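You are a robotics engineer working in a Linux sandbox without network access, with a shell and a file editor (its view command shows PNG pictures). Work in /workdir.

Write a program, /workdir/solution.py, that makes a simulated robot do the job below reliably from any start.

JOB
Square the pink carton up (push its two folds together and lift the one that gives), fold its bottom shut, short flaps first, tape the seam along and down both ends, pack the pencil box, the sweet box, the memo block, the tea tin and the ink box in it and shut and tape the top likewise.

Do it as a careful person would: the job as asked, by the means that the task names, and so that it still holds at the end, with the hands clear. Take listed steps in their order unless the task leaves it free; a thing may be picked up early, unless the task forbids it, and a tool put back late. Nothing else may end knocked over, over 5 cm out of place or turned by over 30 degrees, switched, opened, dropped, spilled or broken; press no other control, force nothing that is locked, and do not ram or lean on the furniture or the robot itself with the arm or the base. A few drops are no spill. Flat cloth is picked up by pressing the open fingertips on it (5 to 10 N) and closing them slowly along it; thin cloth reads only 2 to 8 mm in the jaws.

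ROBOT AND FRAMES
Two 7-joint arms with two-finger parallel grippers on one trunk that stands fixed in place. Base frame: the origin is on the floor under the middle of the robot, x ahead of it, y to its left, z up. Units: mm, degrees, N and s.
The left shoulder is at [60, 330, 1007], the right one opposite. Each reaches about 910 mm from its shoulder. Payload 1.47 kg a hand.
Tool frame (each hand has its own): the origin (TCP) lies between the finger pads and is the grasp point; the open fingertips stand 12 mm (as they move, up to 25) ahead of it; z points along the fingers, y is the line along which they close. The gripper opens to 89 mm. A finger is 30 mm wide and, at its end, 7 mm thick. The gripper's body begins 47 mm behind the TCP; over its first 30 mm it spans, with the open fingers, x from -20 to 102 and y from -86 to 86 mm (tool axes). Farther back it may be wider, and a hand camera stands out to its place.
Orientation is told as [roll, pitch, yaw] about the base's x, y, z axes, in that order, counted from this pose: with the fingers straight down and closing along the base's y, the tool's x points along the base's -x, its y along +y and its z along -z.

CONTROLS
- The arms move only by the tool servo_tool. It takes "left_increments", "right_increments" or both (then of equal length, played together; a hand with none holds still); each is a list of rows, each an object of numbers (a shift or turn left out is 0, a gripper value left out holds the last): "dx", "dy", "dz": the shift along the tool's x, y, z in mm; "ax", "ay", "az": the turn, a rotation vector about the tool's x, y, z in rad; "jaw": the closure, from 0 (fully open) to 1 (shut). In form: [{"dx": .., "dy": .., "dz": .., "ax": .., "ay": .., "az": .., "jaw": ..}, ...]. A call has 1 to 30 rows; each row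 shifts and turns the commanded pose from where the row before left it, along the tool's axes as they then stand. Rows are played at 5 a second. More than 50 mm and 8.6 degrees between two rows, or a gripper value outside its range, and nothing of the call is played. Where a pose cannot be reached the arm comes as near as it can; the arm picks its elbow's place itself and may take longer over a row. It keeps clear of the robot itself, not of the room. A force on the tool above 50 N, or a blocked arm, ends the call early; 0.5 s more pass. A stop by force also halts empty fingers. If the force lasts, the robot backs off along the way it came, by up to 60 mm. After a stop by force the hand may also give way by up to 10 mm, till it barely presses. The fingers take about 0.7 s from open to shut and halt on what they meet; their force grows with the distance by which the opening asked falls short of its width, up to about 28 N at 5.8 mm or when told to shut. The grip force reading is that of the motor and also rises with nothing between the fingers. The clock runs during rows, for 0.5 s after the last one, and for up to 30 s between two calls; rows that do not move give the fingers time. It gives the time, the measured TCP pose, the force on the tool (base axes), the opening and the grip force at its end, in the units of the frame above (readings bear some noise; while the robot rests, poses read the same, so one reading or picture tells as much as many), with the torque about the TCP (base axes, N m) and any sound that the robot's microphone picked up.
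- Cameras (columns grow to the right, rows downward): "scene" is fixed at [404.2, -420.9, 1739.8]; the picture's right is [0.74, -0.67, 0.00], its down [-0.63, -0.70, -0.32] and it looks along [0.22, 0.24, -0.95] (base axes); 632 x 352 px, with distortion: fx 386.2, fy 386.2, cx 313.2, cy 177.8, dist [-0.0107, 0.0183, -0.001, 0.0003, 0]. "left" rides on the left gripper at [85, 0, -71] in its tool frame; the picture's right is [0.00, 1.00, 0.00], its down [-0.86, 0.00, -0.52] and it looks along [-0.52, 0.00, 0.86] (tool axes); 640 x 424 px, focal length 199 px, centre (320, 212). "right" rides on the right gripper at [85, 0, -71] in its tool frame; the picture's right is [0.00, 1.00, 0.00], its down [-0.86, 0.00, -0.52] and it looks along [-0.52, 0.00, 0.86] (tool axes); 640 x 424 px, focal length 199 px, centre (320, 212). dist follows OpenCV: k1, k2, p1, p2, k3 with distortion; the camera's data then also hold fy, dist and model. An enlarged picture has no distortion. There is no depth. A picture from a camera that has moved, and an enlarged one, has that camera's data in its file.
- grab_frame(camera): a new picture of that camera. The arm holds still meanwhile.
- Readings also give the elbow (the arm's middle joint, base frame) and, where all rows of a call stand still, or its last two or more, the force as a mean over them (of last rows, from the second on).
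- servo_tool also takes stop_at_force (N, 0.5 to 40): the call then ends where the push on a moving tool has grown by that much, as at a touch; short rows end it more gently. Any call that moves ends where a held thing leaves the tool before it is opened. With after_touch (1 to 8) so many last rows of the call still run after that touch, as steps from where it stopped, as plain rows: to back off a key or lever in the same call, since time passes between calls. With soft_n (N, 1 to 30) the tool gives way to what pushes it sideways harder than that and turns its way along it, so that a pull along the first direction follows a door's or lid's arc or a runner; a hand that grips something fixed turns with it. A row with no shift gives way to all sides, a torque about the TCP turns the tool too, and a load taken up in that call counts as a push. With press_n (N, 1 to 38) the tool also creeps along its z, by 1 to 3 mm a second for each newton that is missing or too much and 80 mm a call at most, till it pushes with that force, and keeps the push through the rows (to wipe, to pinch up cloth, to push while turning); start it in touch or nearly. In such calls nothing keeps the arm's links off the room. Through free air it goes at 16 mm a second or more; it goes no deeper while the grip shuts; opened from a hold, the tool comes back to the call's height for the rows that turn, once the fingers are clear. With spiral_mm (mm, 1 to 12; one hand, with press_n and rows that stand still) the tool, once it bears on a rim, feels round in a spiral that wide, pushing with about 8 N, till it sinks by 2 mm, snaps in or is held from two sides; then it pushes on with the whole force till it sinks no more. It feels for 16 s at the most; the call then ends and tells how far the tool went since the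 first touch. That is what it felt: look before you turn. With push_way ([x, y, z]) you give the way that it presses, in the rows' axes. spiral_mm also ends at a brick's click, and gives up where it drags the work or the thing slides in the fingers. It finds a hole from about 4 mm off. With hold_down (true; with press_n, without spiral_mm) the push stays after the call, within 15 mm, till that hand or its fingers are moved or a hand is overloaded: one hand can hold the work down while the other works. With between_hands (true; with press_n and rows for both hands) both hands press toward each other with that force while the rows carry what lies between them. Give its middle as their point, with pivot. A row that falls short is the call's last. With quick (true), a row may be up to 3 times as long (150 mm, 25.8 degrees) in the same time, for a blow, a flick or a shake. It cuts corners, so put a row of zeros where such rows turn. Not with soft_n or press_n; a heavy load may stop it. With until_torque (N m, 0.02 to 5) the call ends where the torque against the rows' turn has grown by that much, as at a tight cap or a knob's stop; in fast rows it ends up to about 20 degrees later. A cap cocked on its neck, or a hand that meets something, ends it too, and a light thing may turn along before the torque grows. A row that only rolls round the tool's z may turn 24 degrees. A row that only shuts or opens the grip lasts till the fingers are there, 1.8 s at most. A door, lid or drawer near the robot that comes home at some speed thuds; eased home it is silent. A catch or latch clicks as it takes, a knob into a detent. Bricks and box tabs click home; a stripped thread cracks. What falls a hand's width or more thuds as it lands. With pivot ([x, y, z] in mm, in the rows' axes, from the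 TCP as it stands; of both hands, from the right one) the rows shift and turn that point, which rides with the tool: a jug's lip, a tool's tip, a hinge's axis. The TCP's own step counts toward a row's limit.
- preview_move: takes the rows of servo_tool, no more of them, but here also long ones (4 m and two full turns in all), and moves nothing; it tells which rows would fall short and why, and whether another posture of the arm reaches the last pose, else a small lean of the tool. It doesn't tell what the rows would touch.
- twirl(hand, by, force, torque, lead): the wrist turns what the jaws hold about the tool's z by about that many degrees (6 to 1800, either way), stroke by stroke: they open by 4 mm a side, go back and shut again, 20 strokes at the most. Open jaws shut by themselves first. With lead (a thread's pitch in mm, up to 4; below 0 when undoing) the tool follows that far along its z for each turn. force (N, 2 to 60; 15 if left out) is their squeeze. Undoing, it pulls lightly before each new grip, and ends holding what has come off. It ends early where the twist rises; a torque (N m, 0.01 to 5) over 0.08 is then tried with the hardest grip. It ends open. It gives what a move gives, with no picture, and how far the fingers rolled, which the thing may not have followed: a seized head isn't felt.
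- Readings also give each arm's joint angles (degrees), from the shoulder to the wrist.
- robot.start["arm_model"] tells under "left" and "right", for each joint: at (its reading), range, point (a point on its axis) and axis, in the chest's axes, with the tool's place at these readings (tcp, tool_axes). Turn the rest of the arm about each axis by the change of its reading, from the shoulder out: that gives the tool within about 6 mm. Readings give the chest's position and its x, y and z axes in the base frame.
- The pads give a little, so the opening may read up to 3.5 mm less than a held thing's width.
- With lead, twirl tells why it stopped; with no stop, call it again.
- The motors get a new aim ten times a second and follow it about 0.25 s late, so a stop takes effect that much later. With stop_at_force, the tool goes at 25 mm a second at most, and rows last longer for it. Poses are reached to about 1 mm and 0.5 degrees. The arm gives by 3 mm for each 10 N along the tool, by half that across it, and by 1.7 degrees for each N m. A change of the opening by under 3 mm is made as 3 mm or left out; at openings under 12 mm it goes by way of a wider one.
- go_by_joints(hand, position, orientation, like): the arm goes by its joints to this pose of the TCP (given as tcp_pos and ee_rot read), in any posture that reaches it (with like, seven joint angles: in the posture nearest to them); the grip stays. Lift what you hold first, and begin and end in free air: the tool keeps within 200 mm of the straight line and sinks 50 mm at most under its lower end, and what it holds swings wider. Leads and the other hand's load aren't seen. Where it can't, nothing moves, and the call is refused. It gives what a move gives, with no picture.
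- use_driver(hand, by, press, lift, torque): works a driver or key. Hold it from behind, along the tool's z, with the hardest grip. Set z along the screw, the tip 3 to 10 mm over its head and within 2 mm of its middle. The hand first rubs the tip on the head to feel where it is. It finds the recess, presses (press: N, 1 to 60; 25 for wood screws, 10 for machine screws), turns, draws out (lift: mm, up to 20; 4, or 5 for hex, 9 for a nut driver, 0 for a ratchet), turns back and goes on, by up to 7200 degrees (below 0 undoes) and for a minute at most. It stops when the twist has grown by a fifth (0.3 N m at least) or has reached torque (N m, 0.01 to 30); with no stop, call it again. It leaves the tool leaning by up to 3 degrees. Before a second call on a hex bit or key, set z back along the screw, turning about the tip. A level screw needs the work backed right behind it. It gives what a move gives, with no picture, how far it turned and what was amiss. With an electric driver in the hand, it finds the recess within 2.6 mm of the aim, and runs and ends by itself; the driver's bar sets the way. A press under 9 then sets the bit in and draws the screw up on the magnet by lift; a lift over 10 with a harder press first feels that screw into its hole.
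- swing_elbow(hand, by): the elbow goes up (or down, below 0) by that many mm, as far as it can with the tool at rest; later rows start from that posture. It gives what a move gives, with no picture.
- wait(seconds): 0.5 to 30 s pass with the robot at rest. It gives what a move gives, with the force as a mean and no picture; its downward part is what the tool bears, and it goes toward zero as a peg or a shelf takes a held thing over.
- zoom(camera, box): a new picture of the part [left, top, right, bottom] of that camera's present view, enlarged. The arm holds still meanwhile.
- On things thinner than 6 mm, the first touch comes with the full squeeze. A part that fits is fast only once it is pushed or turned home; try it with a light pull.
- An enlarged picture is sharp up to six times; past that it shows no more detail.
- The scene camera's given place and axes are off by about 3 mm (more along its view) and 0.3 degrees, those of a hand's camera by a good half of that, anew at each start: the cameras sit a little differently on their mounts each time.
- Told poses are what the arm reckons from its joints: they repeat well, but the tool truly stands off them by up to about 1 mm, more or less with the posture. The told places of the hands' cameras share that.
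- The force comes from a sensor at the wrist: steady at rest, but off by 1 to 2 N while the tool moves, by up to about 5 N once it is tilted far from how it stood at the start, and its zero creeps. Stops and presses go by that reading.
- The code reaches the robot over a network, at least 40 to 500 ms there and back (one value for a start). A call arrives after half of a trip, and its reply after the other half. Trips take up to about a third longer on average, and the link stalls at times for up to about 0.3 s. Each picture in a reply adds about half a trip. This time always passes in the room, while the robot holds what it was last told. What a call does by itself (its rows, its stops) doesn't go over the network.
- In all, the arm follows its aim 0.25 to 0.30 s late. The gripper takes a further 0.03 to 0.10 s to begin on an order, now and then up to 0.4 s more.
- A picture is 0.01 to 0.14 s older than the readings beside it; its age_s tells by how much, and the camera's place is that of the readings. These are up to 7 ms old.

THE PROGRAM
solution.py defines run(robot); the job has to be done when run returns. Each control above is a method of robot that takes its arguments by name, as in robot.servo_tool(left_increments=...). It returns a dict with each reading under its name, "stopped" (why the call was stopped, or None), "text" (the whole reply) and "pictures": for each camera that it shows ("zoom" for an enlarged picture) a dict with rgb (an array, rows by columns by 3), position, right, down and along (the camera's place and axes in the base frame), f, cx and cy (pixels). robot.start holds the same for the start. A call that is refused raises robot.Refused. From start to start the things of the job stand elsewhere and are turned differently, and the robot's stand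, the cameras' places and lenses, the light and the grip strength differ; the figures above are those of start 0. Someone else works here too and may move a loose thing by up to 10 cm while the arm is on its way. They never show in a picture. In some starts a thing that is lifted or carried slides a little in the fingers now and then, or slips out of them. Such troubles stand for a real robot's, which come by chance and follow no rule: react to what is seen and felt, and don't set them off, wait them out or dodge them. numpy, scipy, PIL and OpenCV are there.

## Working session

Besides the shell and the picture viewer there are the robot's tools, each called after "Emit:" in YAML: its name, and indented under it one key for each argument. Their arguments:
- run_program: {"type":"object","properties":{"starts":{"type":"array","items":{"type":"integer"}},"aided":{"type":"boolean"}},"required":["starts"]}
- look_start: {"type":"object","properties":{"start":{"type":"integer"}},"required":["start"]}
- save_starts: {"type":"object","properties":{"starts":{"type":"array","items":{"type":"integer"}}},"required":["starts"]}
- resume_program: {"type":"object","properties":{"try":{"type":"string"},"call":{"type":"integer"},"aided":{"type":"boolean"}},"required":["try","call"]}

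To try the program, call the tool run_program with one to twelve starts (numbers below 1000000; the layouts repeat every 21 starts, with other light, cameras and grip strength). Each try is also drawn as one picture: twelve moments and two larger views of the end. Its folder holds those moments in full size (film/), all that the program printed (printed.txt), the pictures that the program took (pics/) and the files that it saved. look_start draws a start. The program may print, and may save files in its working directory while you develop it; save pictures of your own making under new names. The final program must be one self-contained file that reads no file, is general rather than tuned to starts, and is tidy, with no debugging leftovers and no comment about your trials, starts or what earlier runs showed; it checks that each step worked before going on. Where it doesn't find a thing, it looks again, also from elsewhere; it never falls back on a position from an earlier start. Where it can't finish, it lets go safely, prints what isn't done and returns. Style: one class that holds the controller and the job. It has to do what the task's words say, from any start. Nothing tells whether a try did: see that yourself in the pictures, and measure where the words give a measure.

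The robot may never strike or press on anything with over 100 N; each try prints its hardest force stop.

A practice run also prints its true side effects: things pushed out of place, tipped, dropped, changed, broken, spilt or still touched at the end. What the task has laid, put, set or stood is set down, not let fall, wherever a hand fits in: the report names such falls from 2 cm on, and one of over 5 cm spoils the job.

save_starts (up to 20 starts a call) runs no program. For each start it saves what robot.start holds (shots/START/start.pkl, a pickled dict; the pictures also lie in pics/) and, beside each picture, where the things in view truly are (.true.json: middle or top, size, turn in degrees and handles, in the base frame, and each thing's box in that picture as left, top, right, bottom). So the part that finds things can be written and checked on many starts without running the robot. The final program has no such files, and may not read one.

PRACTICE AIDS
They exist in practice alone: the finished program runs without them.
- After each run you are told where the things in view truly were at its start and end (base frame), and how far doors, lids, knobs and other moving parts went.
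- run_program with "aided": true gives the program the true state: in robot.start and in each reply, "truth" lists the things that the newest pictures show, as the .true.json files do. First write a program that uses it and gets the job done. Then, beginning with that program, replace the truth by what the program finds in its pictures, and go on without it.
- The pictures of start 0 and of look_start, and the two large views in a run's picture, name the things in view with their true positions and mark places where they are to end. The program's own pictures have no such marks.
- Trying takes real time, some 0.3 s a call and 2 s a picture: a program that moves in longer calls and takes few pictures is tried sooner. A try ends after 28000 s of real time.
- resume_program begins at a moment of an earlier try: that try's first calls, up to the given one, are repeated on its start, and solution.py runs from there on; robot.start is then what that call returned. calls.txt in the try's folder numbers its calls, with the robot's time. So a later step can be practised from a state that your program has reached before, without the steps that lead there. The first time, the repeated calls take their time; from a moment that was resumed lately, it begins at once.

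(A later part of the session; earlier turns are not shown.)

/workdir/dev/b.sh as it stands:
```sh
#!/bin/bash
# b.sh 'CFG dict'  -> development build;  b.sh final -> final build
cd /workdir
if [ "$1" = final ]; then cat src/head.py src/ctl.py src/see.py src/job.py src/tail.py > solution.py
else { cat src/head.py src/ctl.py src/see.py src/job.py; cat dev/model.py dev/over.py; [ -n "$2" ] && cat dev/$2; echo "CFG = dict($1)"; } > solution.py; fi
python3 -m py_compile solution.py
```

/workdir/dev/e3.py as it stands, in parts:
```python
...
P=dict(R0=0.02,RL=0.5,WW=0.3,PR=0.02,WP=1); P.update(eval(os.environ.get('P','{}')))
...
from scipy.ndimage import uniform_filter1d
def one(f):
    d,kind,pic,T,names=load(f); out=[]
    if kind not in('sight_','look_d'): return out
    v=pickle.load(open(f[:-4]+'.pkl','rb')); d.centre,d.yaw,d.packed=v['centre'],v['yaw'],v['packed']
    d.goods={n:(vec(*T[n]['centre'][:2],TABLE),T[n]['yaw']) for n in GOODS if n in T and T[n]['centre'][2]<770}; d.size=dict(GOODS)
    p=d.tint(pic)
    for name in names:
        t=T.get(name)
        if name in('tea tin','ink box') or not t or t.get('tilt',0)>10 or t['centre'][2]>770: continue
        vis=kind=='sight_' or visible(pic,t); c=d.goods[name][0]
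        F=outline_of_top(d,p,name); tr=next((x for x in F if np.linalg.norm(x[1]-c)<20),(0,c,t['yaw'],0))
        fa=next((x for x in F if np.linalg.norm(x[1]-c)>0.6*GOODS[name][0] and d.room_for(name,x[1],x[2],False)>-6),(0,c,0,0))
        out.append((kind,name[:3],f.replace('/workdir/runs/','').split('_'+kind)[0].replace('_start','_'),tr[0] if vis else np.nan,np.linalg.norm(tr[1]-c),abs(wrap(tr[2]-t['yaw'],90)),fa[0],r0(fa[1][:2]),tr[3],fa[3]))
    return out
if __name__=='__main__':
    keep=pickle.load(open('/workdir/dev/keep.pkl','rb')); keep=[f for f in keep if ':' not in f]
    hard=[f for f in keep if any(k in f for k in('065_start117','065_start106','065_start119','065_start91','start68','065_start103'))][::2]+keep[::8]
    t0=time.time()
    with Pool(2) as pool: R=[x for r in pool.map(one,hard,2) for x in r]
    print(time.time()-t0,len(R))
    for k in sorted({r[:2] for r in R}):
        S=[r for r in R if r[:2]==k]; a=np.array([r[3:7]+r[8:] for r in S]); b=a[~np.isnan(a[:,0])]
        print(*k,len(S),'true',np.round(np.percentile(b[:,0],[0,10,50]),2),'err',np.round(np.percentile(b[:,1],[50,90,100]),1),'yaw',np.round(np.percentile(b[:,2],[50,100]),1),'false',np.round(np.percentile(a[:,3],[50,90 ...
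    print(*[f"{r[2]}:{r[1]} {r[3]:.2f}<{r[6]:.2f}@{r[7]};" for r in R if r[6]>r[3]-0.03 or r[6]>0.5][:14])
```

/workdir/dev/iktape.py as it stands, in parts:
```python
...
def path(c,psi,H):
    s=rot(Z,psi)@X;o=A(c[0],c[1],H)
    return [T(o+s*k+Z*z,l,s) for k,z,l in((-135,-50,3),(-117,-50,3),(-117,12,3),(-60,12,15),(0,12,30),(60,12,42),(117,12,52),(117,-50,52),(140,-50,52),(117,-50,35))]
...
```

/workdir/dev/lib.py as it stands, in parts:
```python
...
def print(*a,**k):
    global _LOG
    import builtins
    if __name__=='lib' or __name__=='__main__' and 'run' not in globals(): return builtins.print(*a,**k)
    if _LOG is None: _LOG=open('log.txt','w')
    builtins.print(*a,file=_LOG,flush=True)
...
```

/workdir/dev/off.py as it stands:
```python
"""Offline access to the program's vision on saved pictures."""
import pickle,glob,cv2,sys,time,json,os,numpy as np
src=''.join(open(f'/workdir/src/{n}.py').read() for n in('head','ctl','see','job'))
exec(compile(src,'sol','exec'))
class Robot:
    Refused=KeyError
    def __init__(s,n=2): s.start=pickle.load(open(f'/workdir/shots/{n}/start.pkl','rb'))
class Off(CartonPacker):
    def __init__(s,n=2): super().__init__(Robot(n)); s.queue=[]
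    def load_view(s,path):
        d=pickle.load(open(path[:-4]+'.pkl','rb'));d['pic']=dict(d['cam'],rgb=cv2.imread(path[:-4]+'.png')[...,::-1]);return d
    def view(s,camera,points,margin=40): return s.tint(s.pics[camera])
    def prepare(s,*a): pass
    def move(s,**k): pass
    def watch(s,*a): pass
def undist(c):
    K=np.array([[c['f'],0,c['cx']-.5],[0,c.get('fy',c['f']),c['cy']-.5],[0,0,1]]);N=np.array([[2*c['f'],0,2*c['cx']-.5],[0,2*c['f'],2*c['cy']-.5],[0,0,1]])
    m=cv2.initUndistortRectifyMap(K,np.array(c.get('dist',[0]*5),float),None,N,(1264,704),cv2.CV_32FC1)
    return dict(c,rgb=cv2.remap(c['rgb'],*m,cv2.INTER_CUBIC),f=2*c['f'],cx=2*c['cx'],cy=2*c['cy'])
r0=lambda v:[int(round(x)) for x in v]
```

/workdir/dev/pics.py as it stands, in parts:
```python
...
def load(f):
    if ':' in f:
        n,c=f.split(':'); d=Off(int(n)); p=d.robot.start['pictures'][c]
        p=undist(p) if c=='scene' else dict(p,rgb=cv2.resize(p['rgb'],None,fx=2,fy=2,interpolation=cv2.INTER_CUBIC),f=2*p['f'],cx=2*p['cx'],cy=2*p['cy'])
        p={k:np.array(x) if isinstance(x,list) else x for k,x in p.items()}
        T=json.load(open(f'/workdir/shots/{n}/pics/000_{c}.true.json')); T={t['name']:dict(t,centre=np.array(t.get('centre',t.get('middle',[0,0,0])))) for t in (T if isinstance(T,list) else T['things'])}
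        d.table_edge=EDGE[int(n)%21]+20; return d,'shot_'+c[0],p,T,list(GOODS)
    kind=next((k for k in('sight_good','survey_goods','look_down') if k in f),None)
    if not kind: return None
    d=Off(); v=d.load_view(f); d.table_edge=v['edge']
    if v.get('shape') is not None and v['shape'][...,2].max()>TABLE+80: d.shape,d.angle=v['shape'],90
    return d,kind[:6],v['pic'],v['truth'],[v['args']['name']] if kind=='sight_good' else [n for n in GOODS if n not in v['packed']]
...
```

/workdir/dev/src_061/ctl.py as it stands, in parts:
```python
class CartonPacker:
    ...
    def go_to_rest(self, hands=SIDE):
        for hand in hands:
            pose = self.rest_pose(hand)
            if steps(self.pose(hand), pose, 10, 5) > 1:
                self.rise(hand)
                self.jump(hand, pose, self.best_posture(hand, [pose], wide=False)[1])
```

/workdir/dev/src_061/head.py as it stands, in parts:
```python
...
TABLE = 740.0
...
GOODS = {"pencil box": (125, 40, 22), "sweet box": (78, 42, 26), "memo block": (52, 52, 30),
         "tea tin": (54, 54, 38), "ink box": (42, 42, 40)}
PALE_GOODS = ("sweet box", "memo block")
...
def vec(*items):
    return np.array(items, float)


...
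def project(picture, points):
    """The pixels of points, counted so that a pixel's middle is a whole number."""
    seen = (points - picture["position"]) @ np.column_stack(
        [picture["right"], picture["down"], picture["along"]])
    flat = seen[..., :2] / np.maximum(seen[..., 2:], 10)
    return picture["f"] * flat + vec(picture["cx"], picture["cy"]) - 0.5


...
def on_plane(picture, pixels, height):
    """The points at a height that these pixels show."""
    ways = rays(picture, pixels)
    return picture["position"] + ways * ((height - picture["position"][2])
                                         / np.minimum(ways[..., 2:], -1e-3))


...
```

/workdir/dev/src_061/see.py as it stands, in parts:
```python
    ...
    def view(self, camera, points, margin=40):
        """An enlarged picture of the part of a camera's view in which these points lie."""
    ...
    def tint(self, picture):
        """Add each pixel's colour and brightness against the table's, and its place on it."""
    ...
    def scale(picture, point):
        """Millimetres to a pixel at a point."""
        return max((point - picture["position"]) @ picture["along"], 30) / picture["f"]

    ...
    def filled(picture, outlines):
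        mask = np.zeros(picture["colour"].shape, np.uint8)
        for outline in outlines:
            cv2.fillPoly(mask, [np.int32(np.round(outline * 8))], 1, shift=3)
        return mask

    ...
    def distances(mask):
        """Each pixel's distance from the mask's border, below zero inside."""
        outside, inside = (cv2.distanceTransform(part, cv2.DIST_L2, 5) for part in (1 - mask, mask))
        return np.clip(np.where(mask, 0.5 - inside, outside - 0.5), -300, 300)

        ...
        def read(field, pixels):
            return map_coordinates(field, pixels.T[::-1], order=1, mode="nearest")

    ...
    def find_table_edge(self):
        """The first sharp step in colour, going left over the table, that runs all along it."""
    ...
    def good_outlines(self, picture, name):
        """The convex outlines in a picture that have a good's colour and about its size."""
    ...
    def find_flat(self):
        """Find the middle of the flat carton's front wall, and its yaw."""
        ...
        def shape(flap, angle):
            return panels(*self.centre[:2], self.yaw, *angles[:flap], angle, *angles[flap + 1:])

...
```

```bash
cd /workdir; sed -n 120,200p dev/over.py; cat dev/s2.py | head -30
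```

```text
        if "pink carton" in s.truth:
            front, y = s.front(); yaw = s.yaw + wrap(y - s.yaw, 180); n = heading(yaw + 90); c = front + HALF_WIDE * n * np.sign(n @ (s.centre - front))
            o = f"e{r0((s.centre - c)[:2])}{s.yaw - yaw:.1f} " + s.brief()[s.brief().find("B["):]
        log("  >", s.tag, r0(s.centre[:2]), round(s.yaw), r0(got), o, f"q{s.agreement:.2f}")
        if s.packed and s.truth:
            T = s.truth; log("    in:", *[f"{n[:3]}{r0((T[n]['centre'] - s.centre) @ turned(Z, s.yaw))}{wrap(T[n]['yaw'] - s.yaw, 180):.0f}" + f"tilt{T[n]['tilt']:.0f}" * (T[n]["tilt"] > 3) for n in s.packed if n in T])
        return got
    def persist(s, name, step):
        i = [n for n, _ in s.steps_of_job()].index(name)
        if not CFG.get("from", 0) <= i <= CFG.get("to", 99): return True
        log(f"== STAGE {i} {name} after call {s.robot.n} centre {r0(s.centre[:2])} yaw {s.yaw:.0f}")
        def logged():
            try: step()
            except Exception:
                log("  at", *[f"{f.name}:{f.lineno}" for f in traceback.extract_tb(sys.exc_info()[2])[1:-1]])
                if s.attempt < 3: s.snap("fail", at=s.centre + 90 * Z)
                raise
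        return super().persist(name, logged)
    def gun_seen(s, p):
        got = super().gun_seen(p); t = s.truth.get("blue tape gun")
        log("  >", s.tag, got and (r0(got[0][:2]), round(got[1]), got[2]), got and t and f"e{r0(got[0][:2] - t['handles'][0][:2])}{got[1] - t['yaw']:.1f}"); return got
    def sight_grip(s):
        got = super().sight_grip(); t = s.truth.get("blue tape gun"); o = ""
        if t:
            p, R = s.pose("right"); G = R @ leaning(X, GUN_SLANT, X).T; g = vec(40, 0, 4)
            o = f"true handle {r0(G.T @ (t['handles'][0] - p) + g)} centre {r0(G.T @ (t['centre'] - p) + g - vec(94, 17.5, 0))}"
        log("  >", s.tag, None if got is None else np.round(got, 1), o); return got
    def press_roller(s, point, lean, normal, push, learn=True):
        f = super().press_roller(point, lean, normal, push, learn); a = heading(s.yaw)
        log(f"     k{-(point - s.centre) @ a:.0f} z{point[2]:.0f} lean{lean:.0f} f{f:.1f} drift {-s.drift @ a:.1f} {s.drift[2]:.1f} w{s.opening('right'):.1f}"); return f
    def tape_runs(s, *a):
        got = super().tape_runs(*a); log("  >", s.tag, "tape", got); return got

_print = print
def print(*a, **k):
    if "file" not in k: _print("  !!", *a, file=LOG)
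    _print(*a, **k)

def run(robot):
    d = Checked(robot)
    try:
        if "setup" in CFG: CFG["setup"](d)
        d.work()
        d.watch(d.sides()); d.snap("end", at=d.centre + 90 * Z)
        log("== END")
    except Exception as e:
        log(traceback.format_exc()[-900:]); print("CRASHED", repr(e))


def resumed(centre, yaw, edge, packed=0, flaps=(1, -44, 1, -46)):
    def setup(d):
        d.centre, d.yaw, d.table_edge, d.angle = vec(*centre, TABLE), yaw, edge, 90
        d.packed = list(GOODS)[:packed]
        d.goods = {name: (d.parking_spot(name), 0.0) for name in GOODS}
        d.look_at_box(ON_BOTTOM, 0, -SPLAY)
    return setup
```

```bash
cd /workdir; python3 dev/t_light.py | grep -E "white|sat|^\[" | cut -c1-300; cat > dev/s5.py <<'EOF'


def tiles(d):
    d.go_to_rest(); d.mount["scene"] = np.zeros(6)
    d.find_table_edge(); d.find_flat()
    for x, y in product((580, 710, 840), (-20, 120, 260, 400)):
        d.view("scene", vec(x, y, TABLE), 130)
EOF
dev/b.sh '**{"from":99}, setup=tiles' s5.py
```

```text
scene white 76:0.19 86:0.14 112:0.11 23:0.10 69:0.06 50:0.05 64:0.04
scene sat 117:0.76 76:0.51 119:0.48 26:0.45 22:0.38 115:0.31 93:0.31 86:0.28 64:0.26
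left white 94:0.13 106:0.08 108:0.04 28:0.02 53:0.02 1:0.02 64:0.02
left sat 108:0.62 23:0.62 52:0.48 1:0.42 113:0.41 44:0.39 94:0.37 90:0.26 41:0.26
right white 91:0.14 86:0.11 94:0.06 88:0.05 68:0.05 112:0.04 46:0.03
right sat 91:0.80 117:0.72 68:0.62 119:0.58 88:0.51 42:0.47 6:0.46 22:0.43 94:0.38
[(117, ['mem178'])]
```

Emit:
run_program:
  starts: [117,76,119,68,91,86]
  aided: true

```text
start 117: the program ran to its end; ended at 16 s after 21 calls; force stops 0; side effects: none; picture: runs/066_start117/film.png
truly, at the start (base frame, mm): pink carton middle [631.0, -117.0, 742.0], turned -85.0 degrees; pencil box middle [862.0, -8.0, 751.0], turned 156.0 degrees; pink carton inside top [587.0, -120.0, 818.0], turned -85.0 degrees; sweet box middle [764.0, 194.0, 753.0], turned 32.0 degrees; memo block middle [673.0, 91.0, 755.0], turned -102.0 degrees; tea tin middle [565.0, 73.0, 759.0], turned 63.0 degrees; ink box middle [530.0, 203.0, 760.0], turned -95.0 degrees; pink carton back bottom flap middle [556.0, -274.0, 751.0], turned to 0.0 degrees (shut 90.0, open 0.0); pink carton front bottom flap middle [543.0, -124.0, 742.0], turned to 0.0 degrees (shut 90.0, open 0.0); pink carton left bottom flap middle [544.0, -94.0, 748.0], turned to 0.0 degrees (shut 90.0, open 0.0); pink carton back wall middle [644.0, -266.0, 751.0], turned to 178.0 degrees (shut 90.0, open 0.0); pink carton left wall middle [629.0, -87.0, 748.0], turned to 2.0 degrees (shut 90.0, open 0.0); pink carton left top flap middle [713.0, -79.0, 748.0], turned to 0.0 degrees (shut 90.0, open 0.0)
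truly, at the end (base frame, mm): pink carton middle [631.0, -117.0, 742.0], turned -85.0 degrees; pencil box middle [862.0, -8.0, 751.0], turned 156.0 degrees; pink carton inside top [587.0, -120.0, 818.0], turned -85.0 degrees; sweet box middle [764.0, 194.0, 753.0], turned 32.0 degrees; memo block middle [673.0, 91.0, 755.0], turned -102.0 degrees; tea tin middle [565.0, 73.0, 759.0], turned 63.0 degrees; ink box middle [530.0, 203.0, 760.0], turned -95.0 degrees; blue tape gun middle [677.0, -471.0, 769.0], turned 23.0 degrees; pink carton back wall middle [644.0, -266.0, 751.0], turned to 178.0 degrees (shut 90.0, open 0.0); pink carton back bottom flap middle [556.0, -274.0, 751.0], turned to 0.0 degrees (shut 90.0, open 0.0); pink carton back top flap middle [733.0, -258.0, 751.0], turned to 0.0 degrees (shut 90.0, open 0.0); pink carton left wall middle [629.0, -87.0, 748.0], turned to 2.0 degrees (shut 90.0, open 0.0); pink carton left bottom flap middle [544.0, -94.0, 748.0], turned to 0.0 degrees (shut 90.0, open 0.0); pink carton left top flap middle [713.0, -79.0, 748.0], turned to 0.0 degrees (shut 90.0, open 0.0); pink carton front bottom flap middle [543.0, -124.0, 742.0], turned to 0.0 degrees (shut 90.0, open 0.0)
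truly, parts that move: pink carton back bottom flap turns from 90 (shut) to 0 (open) degrees: 0 at the start, 0 to 0 on the way, 0 at the end; pink carton front bottom flap turns from 90 (shut) to 0 (open) degrees: 0 at the start, 0 to 0 on the way, 0 at the end; pink carton left bottom flap turns from 90 (shut) to 0 (open) degrees: 0 at the start, 0 to 0 on the way, 0 at the end; pink carton back wall turns from 90 (shut) to 0 (open) degrees: 178 at the start, 178 to 178 on the way, 178 at the end; pink carton left wall turns from 90 (shut) to 0 (open) degrees: 2 at the start, 2 to 2 on the way, 2 at the end; pink carton left top flap turns from 90 (shut) to 0 (open) degrees: 0 at the start, 0 to 0 on the way, 0 at the end; pink carton back top flap turns from 90 (shut) to 0 (open) degrees: 0 at the start, 0 to 0 on the way, 0 at the end

start 76: the program ran to its end; ended at 19 s after 22 calls; force stops 0; side effects: none; picture: runs/066_start76/film.png
truly, at the start (base frame, mm): pencil box middle [816.0, 11.0, 751.0], turned 86.0 degrees; pink carton inside top [570.0, -98.0, 818.0], turned -92.0 degrees; sweet box middle [600.0, 65.0, 753.0], turned 147.0 degrees; memo block middle [704.0, 58.0, 755.0], turned -66.0 degrees; tea tin middle [613.0, 305.0, 759.0], turned -143.0 degrees; ink box middle [559.0, 164.0, 760.0], turned -171.0 degrees; pink carton back wall middle [610.0, -249.0, 751.0], turned to 178.0 degrees (shut 90.0, open 0.0); pink carton back bottom flap middle [521.0, -246.0, 751.0], turned to 0.0 degrees (shut 90.0, open 0.0); pink carton back top flap middle [698.0, -252.0, 751.0], turned to 0.0 degrees (shut 90.0, open 0.0); blue tape gun middle [689.0, -463.0, 769.0], turned 5.0 degrees; pink carton front bottom flap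 middle [526.0, -96.0, 742.0], turned to 0.0 degrees (shut 90.0, open 0.0); pink carton left wall middle [615.0, -69.0, 748.0], turned to 2.0 degrees (shut 90.0, open 0.0); pink carton left bottom flap middle [531.0, -67.0, 748.0], turned to 0.0 degrees (shut 90.0, open 0.0); pink carton front top flap middle [703.0, -102.0, 742.0], turned to 0.0 degrees (shut 90.0, open 0.0); pink carton left top flap middle [700.0, -72.0, 748.0], turned to 0.0 degrees (shut 90.0, open 0.0)
truly, at the end (base frame, mm): pink carton middle [614.0, -99.0, 742.0], turned -92.0 degrees; pencil box middle [816.0, 11.0, 751.0], turned 86.0 degrees; pink carton inside top [570.0, -98.0, 818.0], turned -92.0 degrees; sweet box middle [600.0, 65.0, 753.0], turned 147.0 degrees; memo block middle [704.0, 58.0, 755.0], turned -66.0 degrees; tea tin middle [613.0, 305.0, 759.0], turned -143.0 degrees; ink box middle [559.0, 164.0, 760.0], turned -171.0 degrees; pink carton back wall middle [610.0, -249.0, 751.0], turned to 178.0 degrees (shut 90.0, open 0.0); blue tape gun middle [689.0, -463.0, 769.0], turned 5.0 degrees; pink carton back bottom flap middle [521.0, -246.0, 751.0], turned to 0.0 degrees (shut 90.0, open 0.0); pink carton back top flap middle [698.0, -252.0, 751.0], turned to 0.0 degrees (shut 90.0, open 0.0); pink carton left wall middle [615.0, -69.0, 748.0], turned to 2.0 degrees (shut 90.0, open 0.0); pink carton left bottom flap middle [531.0, -67.0, 748.0], turned to 0.0 degrees (shut 90.0, open 0.0); pink carton left top flap middle [700.0, -72.0, 748.0], turned to 0.0 degrees (shut 90.0, open 0.0)
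truly, parts that move: pink carton back wall turns from 90 (shut) to 0 (open) degrees: 178 at the start, 178 to 178 on the way, 178 at the end; pink carton back bottom flap turns from 90 (shut) to 0 (open) degrees: 0 at the start, 0 to 0 on the way, 0 at the end; pink carton back top flap turns from 90 (shut) to 0 (open) degrees: 0 at the start, 0 to 0 on the way, 0 at the end; pink carton front bottom flap turns from 90 (shut) to 0 (open) degrees: 0 at the start, 0 to 0 on the way, 0 at the end; pink carton left wall turns from 90 (shut) to 0 (open) degrees: 2 at the start, 2 to 2 on the way, 2 at the end; pink carton left bottom flap turns from 90 (shut) to 0 (open) degrees: 0 at the start, 0 to 0 on the way, 0 at the end; pink carton front top flap turns from 90 (shut) to 0 (open) degrees: 0 at the start, 0 to 0 on the way, 0 at the end; pink carton left top flap turns from 90 (shut) to 0 (open) degrees: 0 at the start, 0 to 0 on the way, 0 at the end

start 119: the program ran to its end; ended at 25 s after 22 calls; force stops 0; side effects: none; picture: runs/066_start119/film.png
truly, at the start (base frame, mm): pink carton middle [637.0, -93.0, 742.0], turned -87.0 degrees; pencil box middle [839.0, 114.0, 751.0], turned 39.0 degrees; pink carton inside top [592.0, -96.0, 818.0], turned -87.0 degrees; sweet box middle [580.0, 213.0, 753.0], turned -30.0 degrees; memo block middle [729.0, 139.0, 755.0], turned 4.0 degrees; tea tin middle [520.0, 51.0, 759.0], turned 3.0 degrees; ink box middle [841.0, -39.0, 760.0], turned 172.0 degrees; pink carton back bottom flap middle [557.0, -248.0, 751.0], turned to 0.0 degrees (shut 90.0, open 0.0); pink carton front bottom flap middle [548.0, -98.0, 742.0], turned to 0.0 degrees (shut 90.0, open 0.0); pink carton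 left bottom flap middle [550.0, -68.0, 748.0], turned to 0.0 degrees (shut 90.0, open 0.0); pink carton back wall middle [646.0, -243.0, 751.0], turned to 178.0 degrees (shut 90.0, open 0.0); pink carton left wall middle [635.0, -63.0, 748.0], turned to 2.0 degrees (shut 90.0, open 0.0); pink carton left top flap middle [720.0, -58.0, 748.0], turned to 0.0 degrees (shut 90.0, open 0.0); pink carton front top flap middle [726.0, -88.0, 742.0], turned to 0.0 degrees (shut 90.0, open 0.0); pink carton back top flap middle [734.0, -238.0, 751.0], turned to 0.0 degrees (shut 90.0, open 0.0)
truly, at the end (base frame, mm): pink carton middle [637.0, -93.0, 742.0], turned -87.0 degrees; pencil box middle [839.0, 114.0, 751.0], turned 39.0 degrees; pink carton inside top [592.0, -96.0, 818.0], turned -87.0 degrees; sweet box middle [580.0, 213.0, 753.0], turned -30.0 degrees; memo block middle [729.0, 139.0, 755.0], turned 4.0 degrees; tea tin middle [520.0, 51.0, 759.0], turned 3.0 degrees; ink box middle [841.0, -39.0, 760.0], turned 172.0 degrees; pink carton back wall middle [646.0, -243.0, 751.0], turned to 178.0 degrees (shut 90.0, open 0.0); pink carton back bottom flap middle [557.0, -248.0, 751.0], turned to 0.0 degrees (shut 90.0, open 0.0); blue tape gun middle [689.0, -513.0, 769.0], turned 5.0 degrees; pink carton back top flap middle [734.0, -238.0, 751.0], turned to 0.0 degrees (shut 90.0, open 0.0); pink carton left wall middle [635.0, -63.0, 748.0], turned to 2.0 degrees (shut 90.0, open 0.0); pink carton left bottom flap middle [550.0, -68.0, 748.0], turned to 0.0 degrees (shut 90.0, open 0.0); pink carton left top flap middle [720.0, -58.0, 748.0], turned to 0.0 degrees (shut 90.0, open 0.0); pink carton front bottom flap middle [548.0, -98.0, 742.0], turned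 to 0.0 degrees (shut 90.0, open 0.0)
truly, parts that move: pink carton back bottom flap turns from 90 (shut) to 0 (open) degrees: 0 at the start, 0 to 0 on the way, 0 at the end; pink carton front bottom flap turns from 90 (shut) to 0 (open) degrees: 0 at the start, 0 to 0 on the way, 0 at the end; pink carton left bottom flap turns from 90 (shut) to 0 (open) degrees: 0 at the start, 0 to 0 on the way, 0 at the end; pink carton back wall turns from 90 (shut) to 0 (open) degrees: 178 at the start, 178 to 178 on the way, 178 at the end; pink carton left wall turns from 90 (shut) to 0 (open) degrees: 2 at the start, 2 to 2 on the way, 2 at the end; pink carton left top flap turns from 90 (shut) to 0 (open) degrees: 0 at the start, 0 to 0 on the way, 0 at the end; pink carton front top flap turns from 90 (shut) to 0 (open) degrees: 0 at the start, 0 to 0 on the way, 0 at the end; pink carton back top flap turns from 90 (shut) to 0 (open) degrees: 0 at the start, 0 to 0 on the way, 0 at the end

start 68: the program ran to its end; ended at 22 s after 21 calls; force stops 0; side effects: none; picture: runs/066_start68/film.png
truly, at the start (base frame, mm): pencil box middle [823.0, 70.0, 751.0], turned -22.0 degrees; pink carton inside top [619.0, -125.0, 818.0], turned -98.0 degrees; sweet box middle [894.0, 170.0, 753.0], turned -131.0 degrees; memo block middle [646.0, 22.0, 755.0], turned -178.0 degrees; tea tin middle [589.0, 110.0, 759.0], turned 145.0 degrees; ink box middle [687.0, 217.0, 760.0], turned 55.0 degrees; pink carton back bottom flap middle [554.0, -268.0, 751.0], turned to 0.0 degrees (shut 90.0, open 0.0); pink carton front bottom flap middle [575.0, -119.0, 742.0], turned to 0.0 degrees (shut 90.0, open 0.0); pink carton left bottom flap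 middle [583.0, -90.0, 748.0], turned to 0.0 degrees (shut 90.0, open 0.0); pink carton back wall middle [641.0, -280.0, 751.0], turned to 178.0 degrees (shut 90.0, open 0.0); pink carton left wall middle [667.0, -102.0, 748.0], turned to 2.0 degrees (shut 90.0, open 0.0)
truly, at the end (base frame, mm): pink carton middle [663.0, -132.0, 742.0], turned -98.0 degrees; pencil box middle [823.0, 70.0, 751.0], turned -22.0 degrees; pink carton inside top [619.0, -125.0, 818.0], turned -98.0 degrees; sweet box middle [894.0, 170.0, 753.0], turned -131.0 degrees; memo block middle [646.0, 22.0, 755.0], turned -178.0 degrees; tea tin middle [589.0, 110.0, 759.0], turned 145.0 degrees; ink box middle [687.0, 217.0, 760.0], turned 55.0 degrees; pink carton back wall middle [641.0, -280.0, 751.0], turned to 178.0 degrees (shut 90.0, open 0.0); pink carton back bottom flap middle [554.0, -268.0, 751.0], turned to 0.0 degrees (shut 90.0, open 0.0); blue tape gun middle [677.0, -538.0, 769.0], turned 11.0 degrees; pink carton back top flap middle [729.0, -293.0, 751.0], turned to 0.0 degrees (shut 90.0, open 0.0); pink carton left bottom flap middle [583.0, -90.0, 748.0], turned to 0.0 degrees (shut 90.0, open 0.0); pink carton left wall middle [667.0, -102.0, 748.0], turned to 2.0 degrees (shut 90.0, open 0.0); pink carton front bottom flap middle [575.0, -119.0, 742.0], turned to 0.0 degrees (shut 90.0, open 0.0)
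truly, parts that move: pink carton back bottom flap turns from 90 (shut) to 0 (open) degrees: 0 at the start, 0 to 0 on the way, 0 at the end; pink carton front bottom flap turns from 90 (shut) to 0 (open) degrees: 0 at the start, 0 to 0 on the way, 0 at the end; pink carton left bottom flap turns from 90 (shut) to 0 (open) degrees: 0 at the start, 0 to 0 on the way, 0 at the end; pink carton back wall turns from 90 (shut) to 0 (open) degrees: 178 at the start, 178 to 178 on the way, 178 at the end; pink carton left wall turns from 90 (shut) to 0 (open) degrees: 2 at the start, 2 to 2 on the way, 2 at the end; pink carton back top flap turns from 90 (shut) to 0 (open) degrees: 0 at the start, 0 to 0 on the way, 0 at the end

start 91: the program ran to its end; ended at 22 s after 22 calls; force stops 0; side effects: none; picture: runs/066_start91/film.png
truly, at the start (base frame, mm): pink carton middle [667.0, -148.0, 742.0], turned -88.0 degrees; pencil box middle [769.0, 140.0, 751.0], turned -76.0 degrees; pink carton inside top [622.0, -149.0, 818.0], turned -88.0 degrees; sweet box middle [584.0, 42.0, 753.0], turned 152.0 degrees; memo block middle [712.0, 270.0, 755.0], turned -30.0 degrees; tea tin middle [596.0, 161.0, 759.0], turned -148.0 degrees; ink box middle [684.0, 148.0, 760.0], turned -116.0 degrees; pink carton back bottom flap middle [582.0, -301.0, 751.0], turned to 0.0 degrees (shut 90.0, open 0.0); pink carton right bottom flap middle [587.0, -331.0, 744.0], turned to -0.0 degrees (shut 90.0, open 0.0); pink carton back wall middle [671.0, -298.0, 751.0], turned to 178.0 degrees (shut 90.0, open 0.0); pink carton right wall middle [672.0, -328.0, 744.0], turned to 2.0 degrees (shut 90.0, open 0.0); pink carton front bottom flap middle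 [578.0, -151.0, 742.0], turned to 0.0 degrees (shut 90.0, open 0.0); pink carton left bottom flap middle [581.0, -120.0, 748.0], turned to 0.0 degrees (shut 90.0, open 0.0); pink carton back top flap middle [760.0, -295.0, 751.0], turned to 0.0 degrees (shut 90.0, open 0.0); pink carton right top flap middle [757.0, -326.0, 744.0], turned to -0.0 degrees (shut 90.0, open 0.0); blue tape gun middle [668.0, -523.0, 769.0], turned 2.0 degrees
truly, at the end (base frame, mm): pink carton middle [667.0, -148.0, 742.0], turned -88.0 degrees; pencil box middle [769.0, 140.0, 751.0], turned -76.0 degrees; pink carton inside top [622.0, -149.0, 818.0], turned -88.0 degrees; sweet box middle [584.0, 42.0, 753.0], turned 152.0 degrees; memo block middle [712.0, 270.0, 755.0], turned -30.0 degrees; tea tin middle [596.0, 161.0, 759.0], turned -148.0 degrees; ink box middle [684.0, 148.0, 760.0], turned -116.0 degrees; pink carton back bottom flap middle [582.0, -301.0, 751.0], turned to 0.0 degrees (shut 90.0, open 0.0); pink carton right bottom flap middle [587.0, -331.0, 744.0], turned to -0.0 degrees (shut 90.0, open 0.0); pink carton back wall middle [671.0, -298.0, 751.0], turned to 178.0 degrees (shut 90.0, open 0.0); pink carton right wall middle [672.0, -328.0, 744.0], turned to 2.0 degrees (shut 90.0, open 0.0); blue tape gun middle [668.0, -523.0, 769.0], turned 2.0 degrees; pink carton right top flap middle [757.0, -326.0, 744.0], turned to -0.0 degrees (shut 90.0, open 0.0); pink carton back top flap middle [760.0, -295.0, 751.0], turned to 0.0 degrees (shut 90.0, open 0.0); pink carton front bottom flap middle [578.0, -151.0, 742.0], turned to 0.0 degrees (shut 90.0, open 0.0); pink carton left bottom flap middle [581.0, -120.0, 748.0], turned to 0.0 degrees (shut 90.0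, open 0.0)
truly, parts that move: pink carton back bottom flap turns from 90 (shut) to 0 (open) degrees: 0 at the start, 0 to 0 on the way, 0 at the end; pink carton right bottom flap turns from 90 (shut) to 0 (open) degrees: -0 at the start, -0 to -0 on the way, -0 at the end; pink carton back wall turns from 90 (shut) to 0 (open) degrees: 178 at the start, 178 to 178 on the way, 178 at the end; pink carton right wall turns from 90 (shut) to 0 (open) degrees: 2 at the start, 2 to 2 on the way, 2 at the end; pink carton front bottom flap turns from 90 (shut) to 0 (open) degrees: 0 at the start, 0 to 0 on the way, 0 at the end; pink carton left bottom flap turns from 90 (shut) to 0 (open) degrees: 0 at the start, 0 to 0 on the way, 0 at the end; pink carton back top flap turns from 90 (shut) to 0 (open) degrees: 0 at the start, 0 to 0 on the way, 0 at the end; pink carton right top flap turns from 90 (shut) to 0 (open) degrees: -0 at the start, -0 to -0 on the way, -0 at the end

start 86: the program ran to its end; ended at 19 s after 21 calls; force stops 0; side effects: none; picture: runs/066_start86/film.png
truly, at the start (base frame, mm): pink carton middle [630.0, -36.0, 742.0], turned -84.0 degrees; pencil box middle [842.0, 185.0, 751.0], turned 14.0 degrees; pink carton inside top [586.0, -41.0, 818.0], turned -84.0 degrees; sweet box middle [531.0, 186.0, 753.0], turned 8.0 degrees; memo block middle [824.0, 79.0, 755.0], turned -78.0 degrees; tea tin middle [704.0, 294.0, 759.0], turned -9.0 degrees; ink box middle [801.0, 277.0, 760.0], turned -114.0 degrees; pink carton front bottom flap middle [542.0, -46.0, 742.0], turned to 0.0 degrees (shut 90.0, open 0.0); pink carton left bottom flap middle [543.0, -16.0, 748.0], turned to 0.0 degrees (shut 90.0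, open 0.0); pink carton back bottom flap middle [558.0, -195.0, 751.0], turned to 0.0 degrees (shut 90.0, open 0.0); pink carton left wall middle [627.0, -6.0, 748.0], turned to 2.0 degrees (shut 90.0, open 0.0); pink carton back wall middle [647.0, -185.0, 751.0], turned to 178.0 degrees (shut 90.0, open 0.0); pink carton left top flap middle [711.0, 3.0, 748.0], turned to 0.0 degrees (shut 90.0, open 0.0); pink carton front top flap middle [719.0, -27.0, 742.0], turned to 0.0 degrees (shut 90.0, open 0.0); pink carton back top flap middle [735.0, -176.0, 751.0], turned to 0.0 degrees (shut 90.0, open 0.0)
truly, at the end (base frame, mm): pink carton middle [630.0, -36.0, 742.0], turned -84.0 degrees; pencil box middle [842.0, 185.0, 751.0], turned 14.0 degrees; pink carton inside top [586.0, -41.0, 818.0], turned -84.0 degrees; sweet box middle [531.0, 186.0, 753.0], turned 8.0 degrees; memo block middle [824.0, 79.0, 755.0], turned -78.0 degrees; tea tin middle [704.0, 294.0, 759.0], turned -9.0 degrees; ink box middle [801.0, 277.0, 760.0], turned -114.0 degrees; pink carton back bottom flap middle [558.0, -195.0, 751.0], turned to 0.0 degrees (shut 90.0, open 0.0); pink carton back wall middle [647.0, -185.0, 751.0], turned to 178.0 degrees (shut 90.0, open 0.0); pink carton back top flap middle [735.0, -176.0, 751.0], turned to 0.0 degrees (shut 90.0, open 0.0); blue tape gun middle [689.0, -463.0, 769.0], turned 5.0 degrees; pink carton left wall middle [627.0, -6.0, 748.0], turned to 2.0 degrees (shut 90.0, open 0.0); pink carton left bottom flap middle [543.0, -16.0, 748.0], turned to 0.0 degrees (shut 90.0, open 0.0); pink carton left top flap middle [711.0, 3.0, 748.0], turned to 0.0 degrees (shut 90.0, open 0.0); pink carton front bottom flap middle [542.0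, -46.0, 742.0], turned to 0.0 degrees (shut 90.0, open 0.0)
truly, parts that move: pink carton front bottom flap turns from 90 (shut) to 0 (open) degrees: 0 at the start, 0 to 0 on the way, 0 at the end; pink carton left bottom flap turns from 90 (shut) to 0 (open) degrees: 0 at the start, 0 to 0 on the way, 0 at the end; pink carton back bottom flap turns from 90 (shut) to 0 (open) degrees: 0 at the start, 0 to 0 on the way, 0 at the end; pink carton left wall turns from 90 (shut) to 0 (open) degrees: 2 at the start, 2 to 2 on the way, 2 at the end; pink carton back wall turns from 90 (shut) to 0 (open) degrees: 178 at the start, 178 to 178 on the way, 178 at the end; pink carton left top flap turns from 90 (shut) to 0 (open) degrees: 0 at the start, 0 to 0 on the way, 0 at the end; pink carton front top flap turns from 90 (shut) to 0 (open) degrees: 0 at the start, 0 to 0 on the way, 0 at the end; pink carton back top flap turns from 90 (shut) to 0 (open) degrees: 0 at the start, 0 to 0 on the way, 0 at the end
```

```bash
cd /workdir; cat > dev/t4.py <<'EOF'
exec(open('/workdir/dev/pics.py').read())
ims=[]
for n in (117,76,119,68,91,86):
    fs=sorted(glob.glob(f'/workdir/runs/066_start{n}/v*tiles_s.png')); d=Off(); V=[d.load_view(f) for f in fs]; T=V[-1]['truth']
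    for name in ('memo block','sweet box'):
        c=np.array(T[name]['centre']); v=min(V,key=lambda v:np.linalg.norm(project(v['pic'],c)-vec(*v['pic']['rgb'].shape[1::-1])/2))
        p=v['pic']; u,w=project(p,c); h=int(80/d.scale(p,c))
        ims.append(cv2.resize(cv2.getRectSubPix(np.ascontiguousarray(p['rgb'][...,::-1]),(2*h,2*h),(float(u),float(w))),(220,220),interpolation=cv2.INTER_AREA))
    print(n,p['rgb'].shape,round(d.scale(p,c),2))
cv2.imwrite('/workdir/m.png',np.vstack([np.hstack(ims[0::2]),np.hstack(ims[1::2])]))
EOF
python3 dev/t4.py
```

```text
117 (351, 632, 3) 0.99
76 (351, 632, 3) 0.91
119 (351, 632, 3) 0.94
68 (351, 632, 3) 0.76
91 (351, 632, 3) 0.59
86 (351, 632, 3) 0.99
```

View /workdir/m.png

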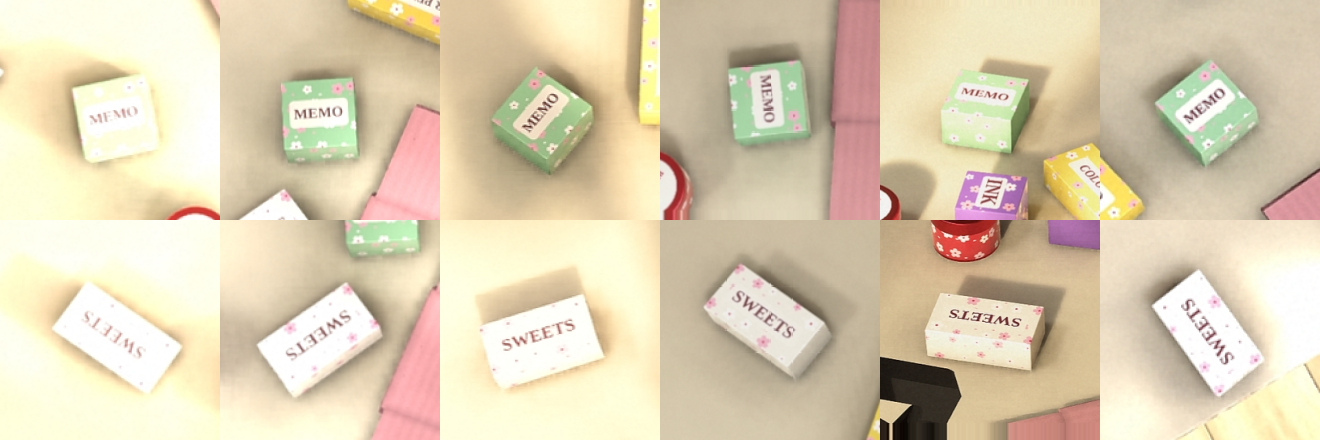

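```bash
cd /workdir; python3 - <<'EOF'
s=open('dev/pics.py').read()
s=s.replace("('sight_good','survey_goods','look_down')","('sight_good','survey_goods','look_down','tiles_s')")
open('dev/pics.py','w').write(s)
s=open('dev/e3.py').read()
s=s.replace("if kind not in('sight_','look_d')","if kind not in('sight_','tiles_')")
s=s.replace("    p=d.tint(pic)\n","    if kind=='tiles_': T=pickle.load(open(sorted(glob.glob(os.path.dirname(f)+'/v*tiles_s.pkl'))[-1],'rb'))['truth']; d.goods={n:(vec(*T[n]['centre'][:2],TABLE),T[n]['yaw']) for n in GOODS}\n    p=d.tint(pic)\n")
s=s.replace("[::2]+keep[::8]","[::2]+keep[::10]+glob.glob('/workdir/runs/066*/v*tiles_s.png')")
s=s.replace("if r[6]>r[3]-0.03 or r[6]>0.5][:14])","if r[6]>r[3]-0.03 or r[6]>TH or r[3]<TH][:10])").replace("def one(f)","TH=P.get('TH',.5)\ndef one(f)")
s=s.replace(",'busy',np.round(np.percentile(b[:,4],[0,10,50]),3))",")").replace("print(time.time()-t0,len(R))","print(P)")
open('dev/e3.py','w').write(s)
EOF
P='dict(TH=.48)' python3 dev/e3.py; P='dict(RL=.25,WW=.5,PR=.03,TH=.48)' python3 dev/e3.py;  P='dict(R0=.04,RL=.25,WW=.5,WP=0,TH=.5)' python3 dev/e3.py
```

```text
{'R0': 0.02, 'RL': 0.5, 'WW': 0.3, 'PR': 0.02, 'WP': 1, 'TH': 0.48}
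sight_ mem 24 true [0.51 0.53 0.69] err [1.4 2.3 2.9] yaw [0. 2.] false [0.35 0.42 0.44] beaten 0
sight_ pen 22 true [0.49 0.54 0.71] err [1.8 2.6 3.1] yaw [0. 1.] false [0.34 0.39 0.47] beaten 0
sight_ swe 37 true [0.54 0.63 0.73] err [1.2 2.8 3.6] yaw [0. 2.] false [0.33 0.37 0.48] beaten 0
tiles_ mem 72 true [0.   0.35 0.59] err [ 6.  11.5 12. ] yaw [ 1. 21.] false [0.   0.35 0.52] beaten 0
tiles_ pen 72 true [0.   0.38 0.61] err [ 8.8 12.1 13.7] yaw [ 1. 28.] false [0.   0.34 0.47] beaten 0
tiles_ swe 72 true [0.   0.38 0.51] err [ 8.2 13.1 15.1] yaw [ 1. 14.] false [0.   0.38 0.49] beaten 1
066_76/v005:swe 0.43<0.00@[600, 65]; 066_76/v012:pen 0.39<0.00@[816, 11]; 066_76/v009:mem 0.31<0.00@[704, 58]; 066_86/v007:mem 0.48<0.30@[815, 111]; 066_86/v013:mem 0.47<0.00@[824, 79]; 066_86/v011:pen 0.35<0.31@[926, -173]; 066_86/v008:pen 0.45<0.00@[842, 185]; 066_91/v007:swe 0.38<0.40@[509, -31]; 066_91/v009:pen 0.44<0.36@[686, 187]; 066_91/v003:mem nan<0.50@[514, -37];
{'R0': 0.02, 'RL': 0.25, 'WW': 0.5, 'PR': 0.03, 'WP': 1, 'TH': 0.48}
sight_ mem 24 true [0.46 0.47 0.67] err [1.4 2.3 2.9] yaw [0. 2.] false [0.32 0.39 0.43] beaten 0
sight_ pen 22 true [0.46 0.5  0.7 ] err [ 1.9  3.1 11.1] yaw [0. 1.] false [0.32 0.38 0.47] beaten 0
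sight_ swe 37 true [0.47 0.58 0.7 ] err [1.2 2.8 3.6] yaw [0. 2.] false [0.31 0.36 0.49] beaten 0
tiles_ mem 72 true [0.   0.15 0.58] err [ 7.5 11.9 19. ] yaw [ 0. 21.] false [0.   0.32 0.52] beaten 0
tiles_ pen 72 true [0.   0.37 0.58] err [ 8.8 12.5 16.9] yaw [ 1. 28.] false [0.   0.3  0.48] beaten 0
tiles_ swe 72 true [0.   0.35 0.47] err [ 8.5 13.1 15.7] yaw [ 1. 14.] false [0.   0.34 0.5 ] beaten 1
059_68/v028:swe 0.47<0.31@[611, 147]; 065_68/v010:mem 0.46<0.32@[481, 56]; 065_68/v014:mem 0.47<0.00@[581, 31]; 065_68/v088:mem 0.47<0.00@[626, 401]; 065_91/v008:swe 0.70<0.49@[705, 200]; 065_91/v012:pen 0.46<0.00@[769, 140]; 059_68/v022:mem 0.47<0.30@[487, 18]; 065_91/v012:pen 0.46<0.00@[769, 140]; 066_76/v005:swe 0.40<0.00@[600, 65]; 066_76/v012:pen 0.37<0.00@[816, 11];
{'R0': 0.04, 'RL': 0.25, 'WW': 0.5, 'PR': 0.02, 'WP': 0, 'TH': 0.5}
sight_ mem 24 true [0.62 0.65 0.78] err [1.5 2.3 2.9] yaw [0. 2.] false [0.44 0.51 0.61] beaten 0
sight_ pen 22 true [0.58 0.62 0.78] err [1.7 2.6 3.1] yaw [0. 2.] false [0.41 0.59 0.61] beaten 0
sight_ swe 37 true [0.59 0.67 0.8 ] err [1.2 2.8 3.6] yaw [0. 1.] false [0.4  0.5  0.57] beaten 0
tiles_ mem 72 true [0.   0.16 0.67] err [10.5 12.  19. ] yaw [ 0. 21.] false [0.34 0.51 0.63] beaten 0
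tiles_ pen 72 true [0.   0.36 0.66] err [ 9.2 12.5 15.1] yaw [ 1. 28.] false [0.3  0.43 0.57] beaten 1
tiles_ swe 72 true [0.   0.43 0.62] err [ 9.3 16.3 18.1] yaw [ 1. 26.] false [0.32 0.49 0.62] beaten 1
059_68/v028:swe 0.63<0.56@[608, 153]; 059_68/v031:swe 0.73<0.57@[607, 155]; 065_103/v071:pen 0.88<0.58@[832, 315]; 065_103/v077:pen 0.88<0.57@[821, 310]; 065_103/v083:pen 0.88<0.60@[851, 318]; 065_106/v092:pen 0.87<0.61@[831, 370]; 065_119/v098:pen 0.87<0.57@[833, 417]; 065_68/v010:mem 0.64<0.61@[480, 28]; 065_68/v076:pen 0.84<0.55@[830, 415]; 065_91/v008:swe 0.78<0.53@[704, 201];
```

```bash
cd /workdir; cat > dev/e4.py <<'EOF'
exec(open('/workdir/dev/pics.py').read())
from multiprocessing import Pool
cv2.setNumThreads(1)
def one(f):
    d,kind,pic,T,names=load(f); out=[]; p=d.tint(pic)
    detail=np.abs(p['light']-cv2.GaussianBlur(p['light'],(0,0),2.5))
    for name in names:
        t=T.get(name)
        if name not in PALE_GOODS or not t or kind=='sight_': continue
        for o in d.good_outlines(p,name):
            dist=d.distances(d.filled(p,[o])); ins=dist<0.4*dist.min()
            m=on_plane(p,o.mean(axis=0),TABLE+15); true=np.linalg.norm(m[:2]-t['centre'][:2])<25
            out.append((name[:3],true,np.percentile(detail[ins],90),f.replace('/workdir/runs/','').split('_'+kind)[0].replace('_start','_')))
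    return out
keep=pickle.load(open('/workdir/dev/keep.pkl','rb'))
with Pool(2) as pool: R=[x for r in pool.map(one,[f for f in keep if 'sight' not in f],4) for x in r]
for n in('mem','swe'):
    for tr in(True,False):
        S=sorted([r for r in R if r[:2]==(n,tr)],key=lambda r:r[2]); print(n,tr,len(S),np.round(np.percentile([r[2] for r in S],[0,1,5,25,50,75,100]),3),[r[3] for r in S[:3]] if tr else '')
print([(r[0],r[3],round(r[2],3)) for r in R if not r[1] and r[2]>0.012 and ('_117' in r[3] or '_119' in r[3])][:20])
EOF
python3 dev/e4.py
```

```text
mem True 384 [0.039 0.048 0.065 0.083 0.1   0.111 0.148] ['53:scene', '26:scene', '045_0/v022']
mem False 138 [0.001 0.001 0.002 0.006 0.019 0.039 0.186] 
swe True 379 [0.022 0.027 0.043 0.078 0.093 0.103 0.341] ['065_117/v056', '065_117/v031', '065_117/v015']
swe False 393 [0.001 0.001 0.002 0.011 0.019 0.045 0.325] 
[('swe', '065_117/v007', np.float32(0.025)), ('mem', '065_117/v007', np.float32(0.019)), ('mem', '065_117/v008', np.float32(0.052)), ('mem', '065_117/v008', np.float32(0.024)), ('mem', '065_117/v009', np.float32(0.058)), ('swe', '065_117/v010', np.float32(0.023)), ('mem', '065_117/v010', np.float32(0.02)), ('mem', '065_117/v010', np.float32(0.027)), ('swe', '065_117/v013', np.float32(0.028)), ('mem', '065_117/v013', np.float32(0.018)), ('mem', '065_117/v014', np.float32(0.029)), ('swe', '065_117/v015', np.float32(0.243)), ('mem', '065_117/v015', np.float32(0.057)), ('mem', '065_117/v015', np.float32(0.044)), ('swe', '065_117/v016', np.float32(0.016)), ('mem', '065_117/v016', np.float32(0.051)), ('mem', '065_117/v017', np.float32(0.048)), ('swe', '065_117/v018', np.float32(0.025)), ('mem', '065_117/v018', np.float32(0.035)), ('mem', '065_117/v018', np.float32(0.034))]
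```

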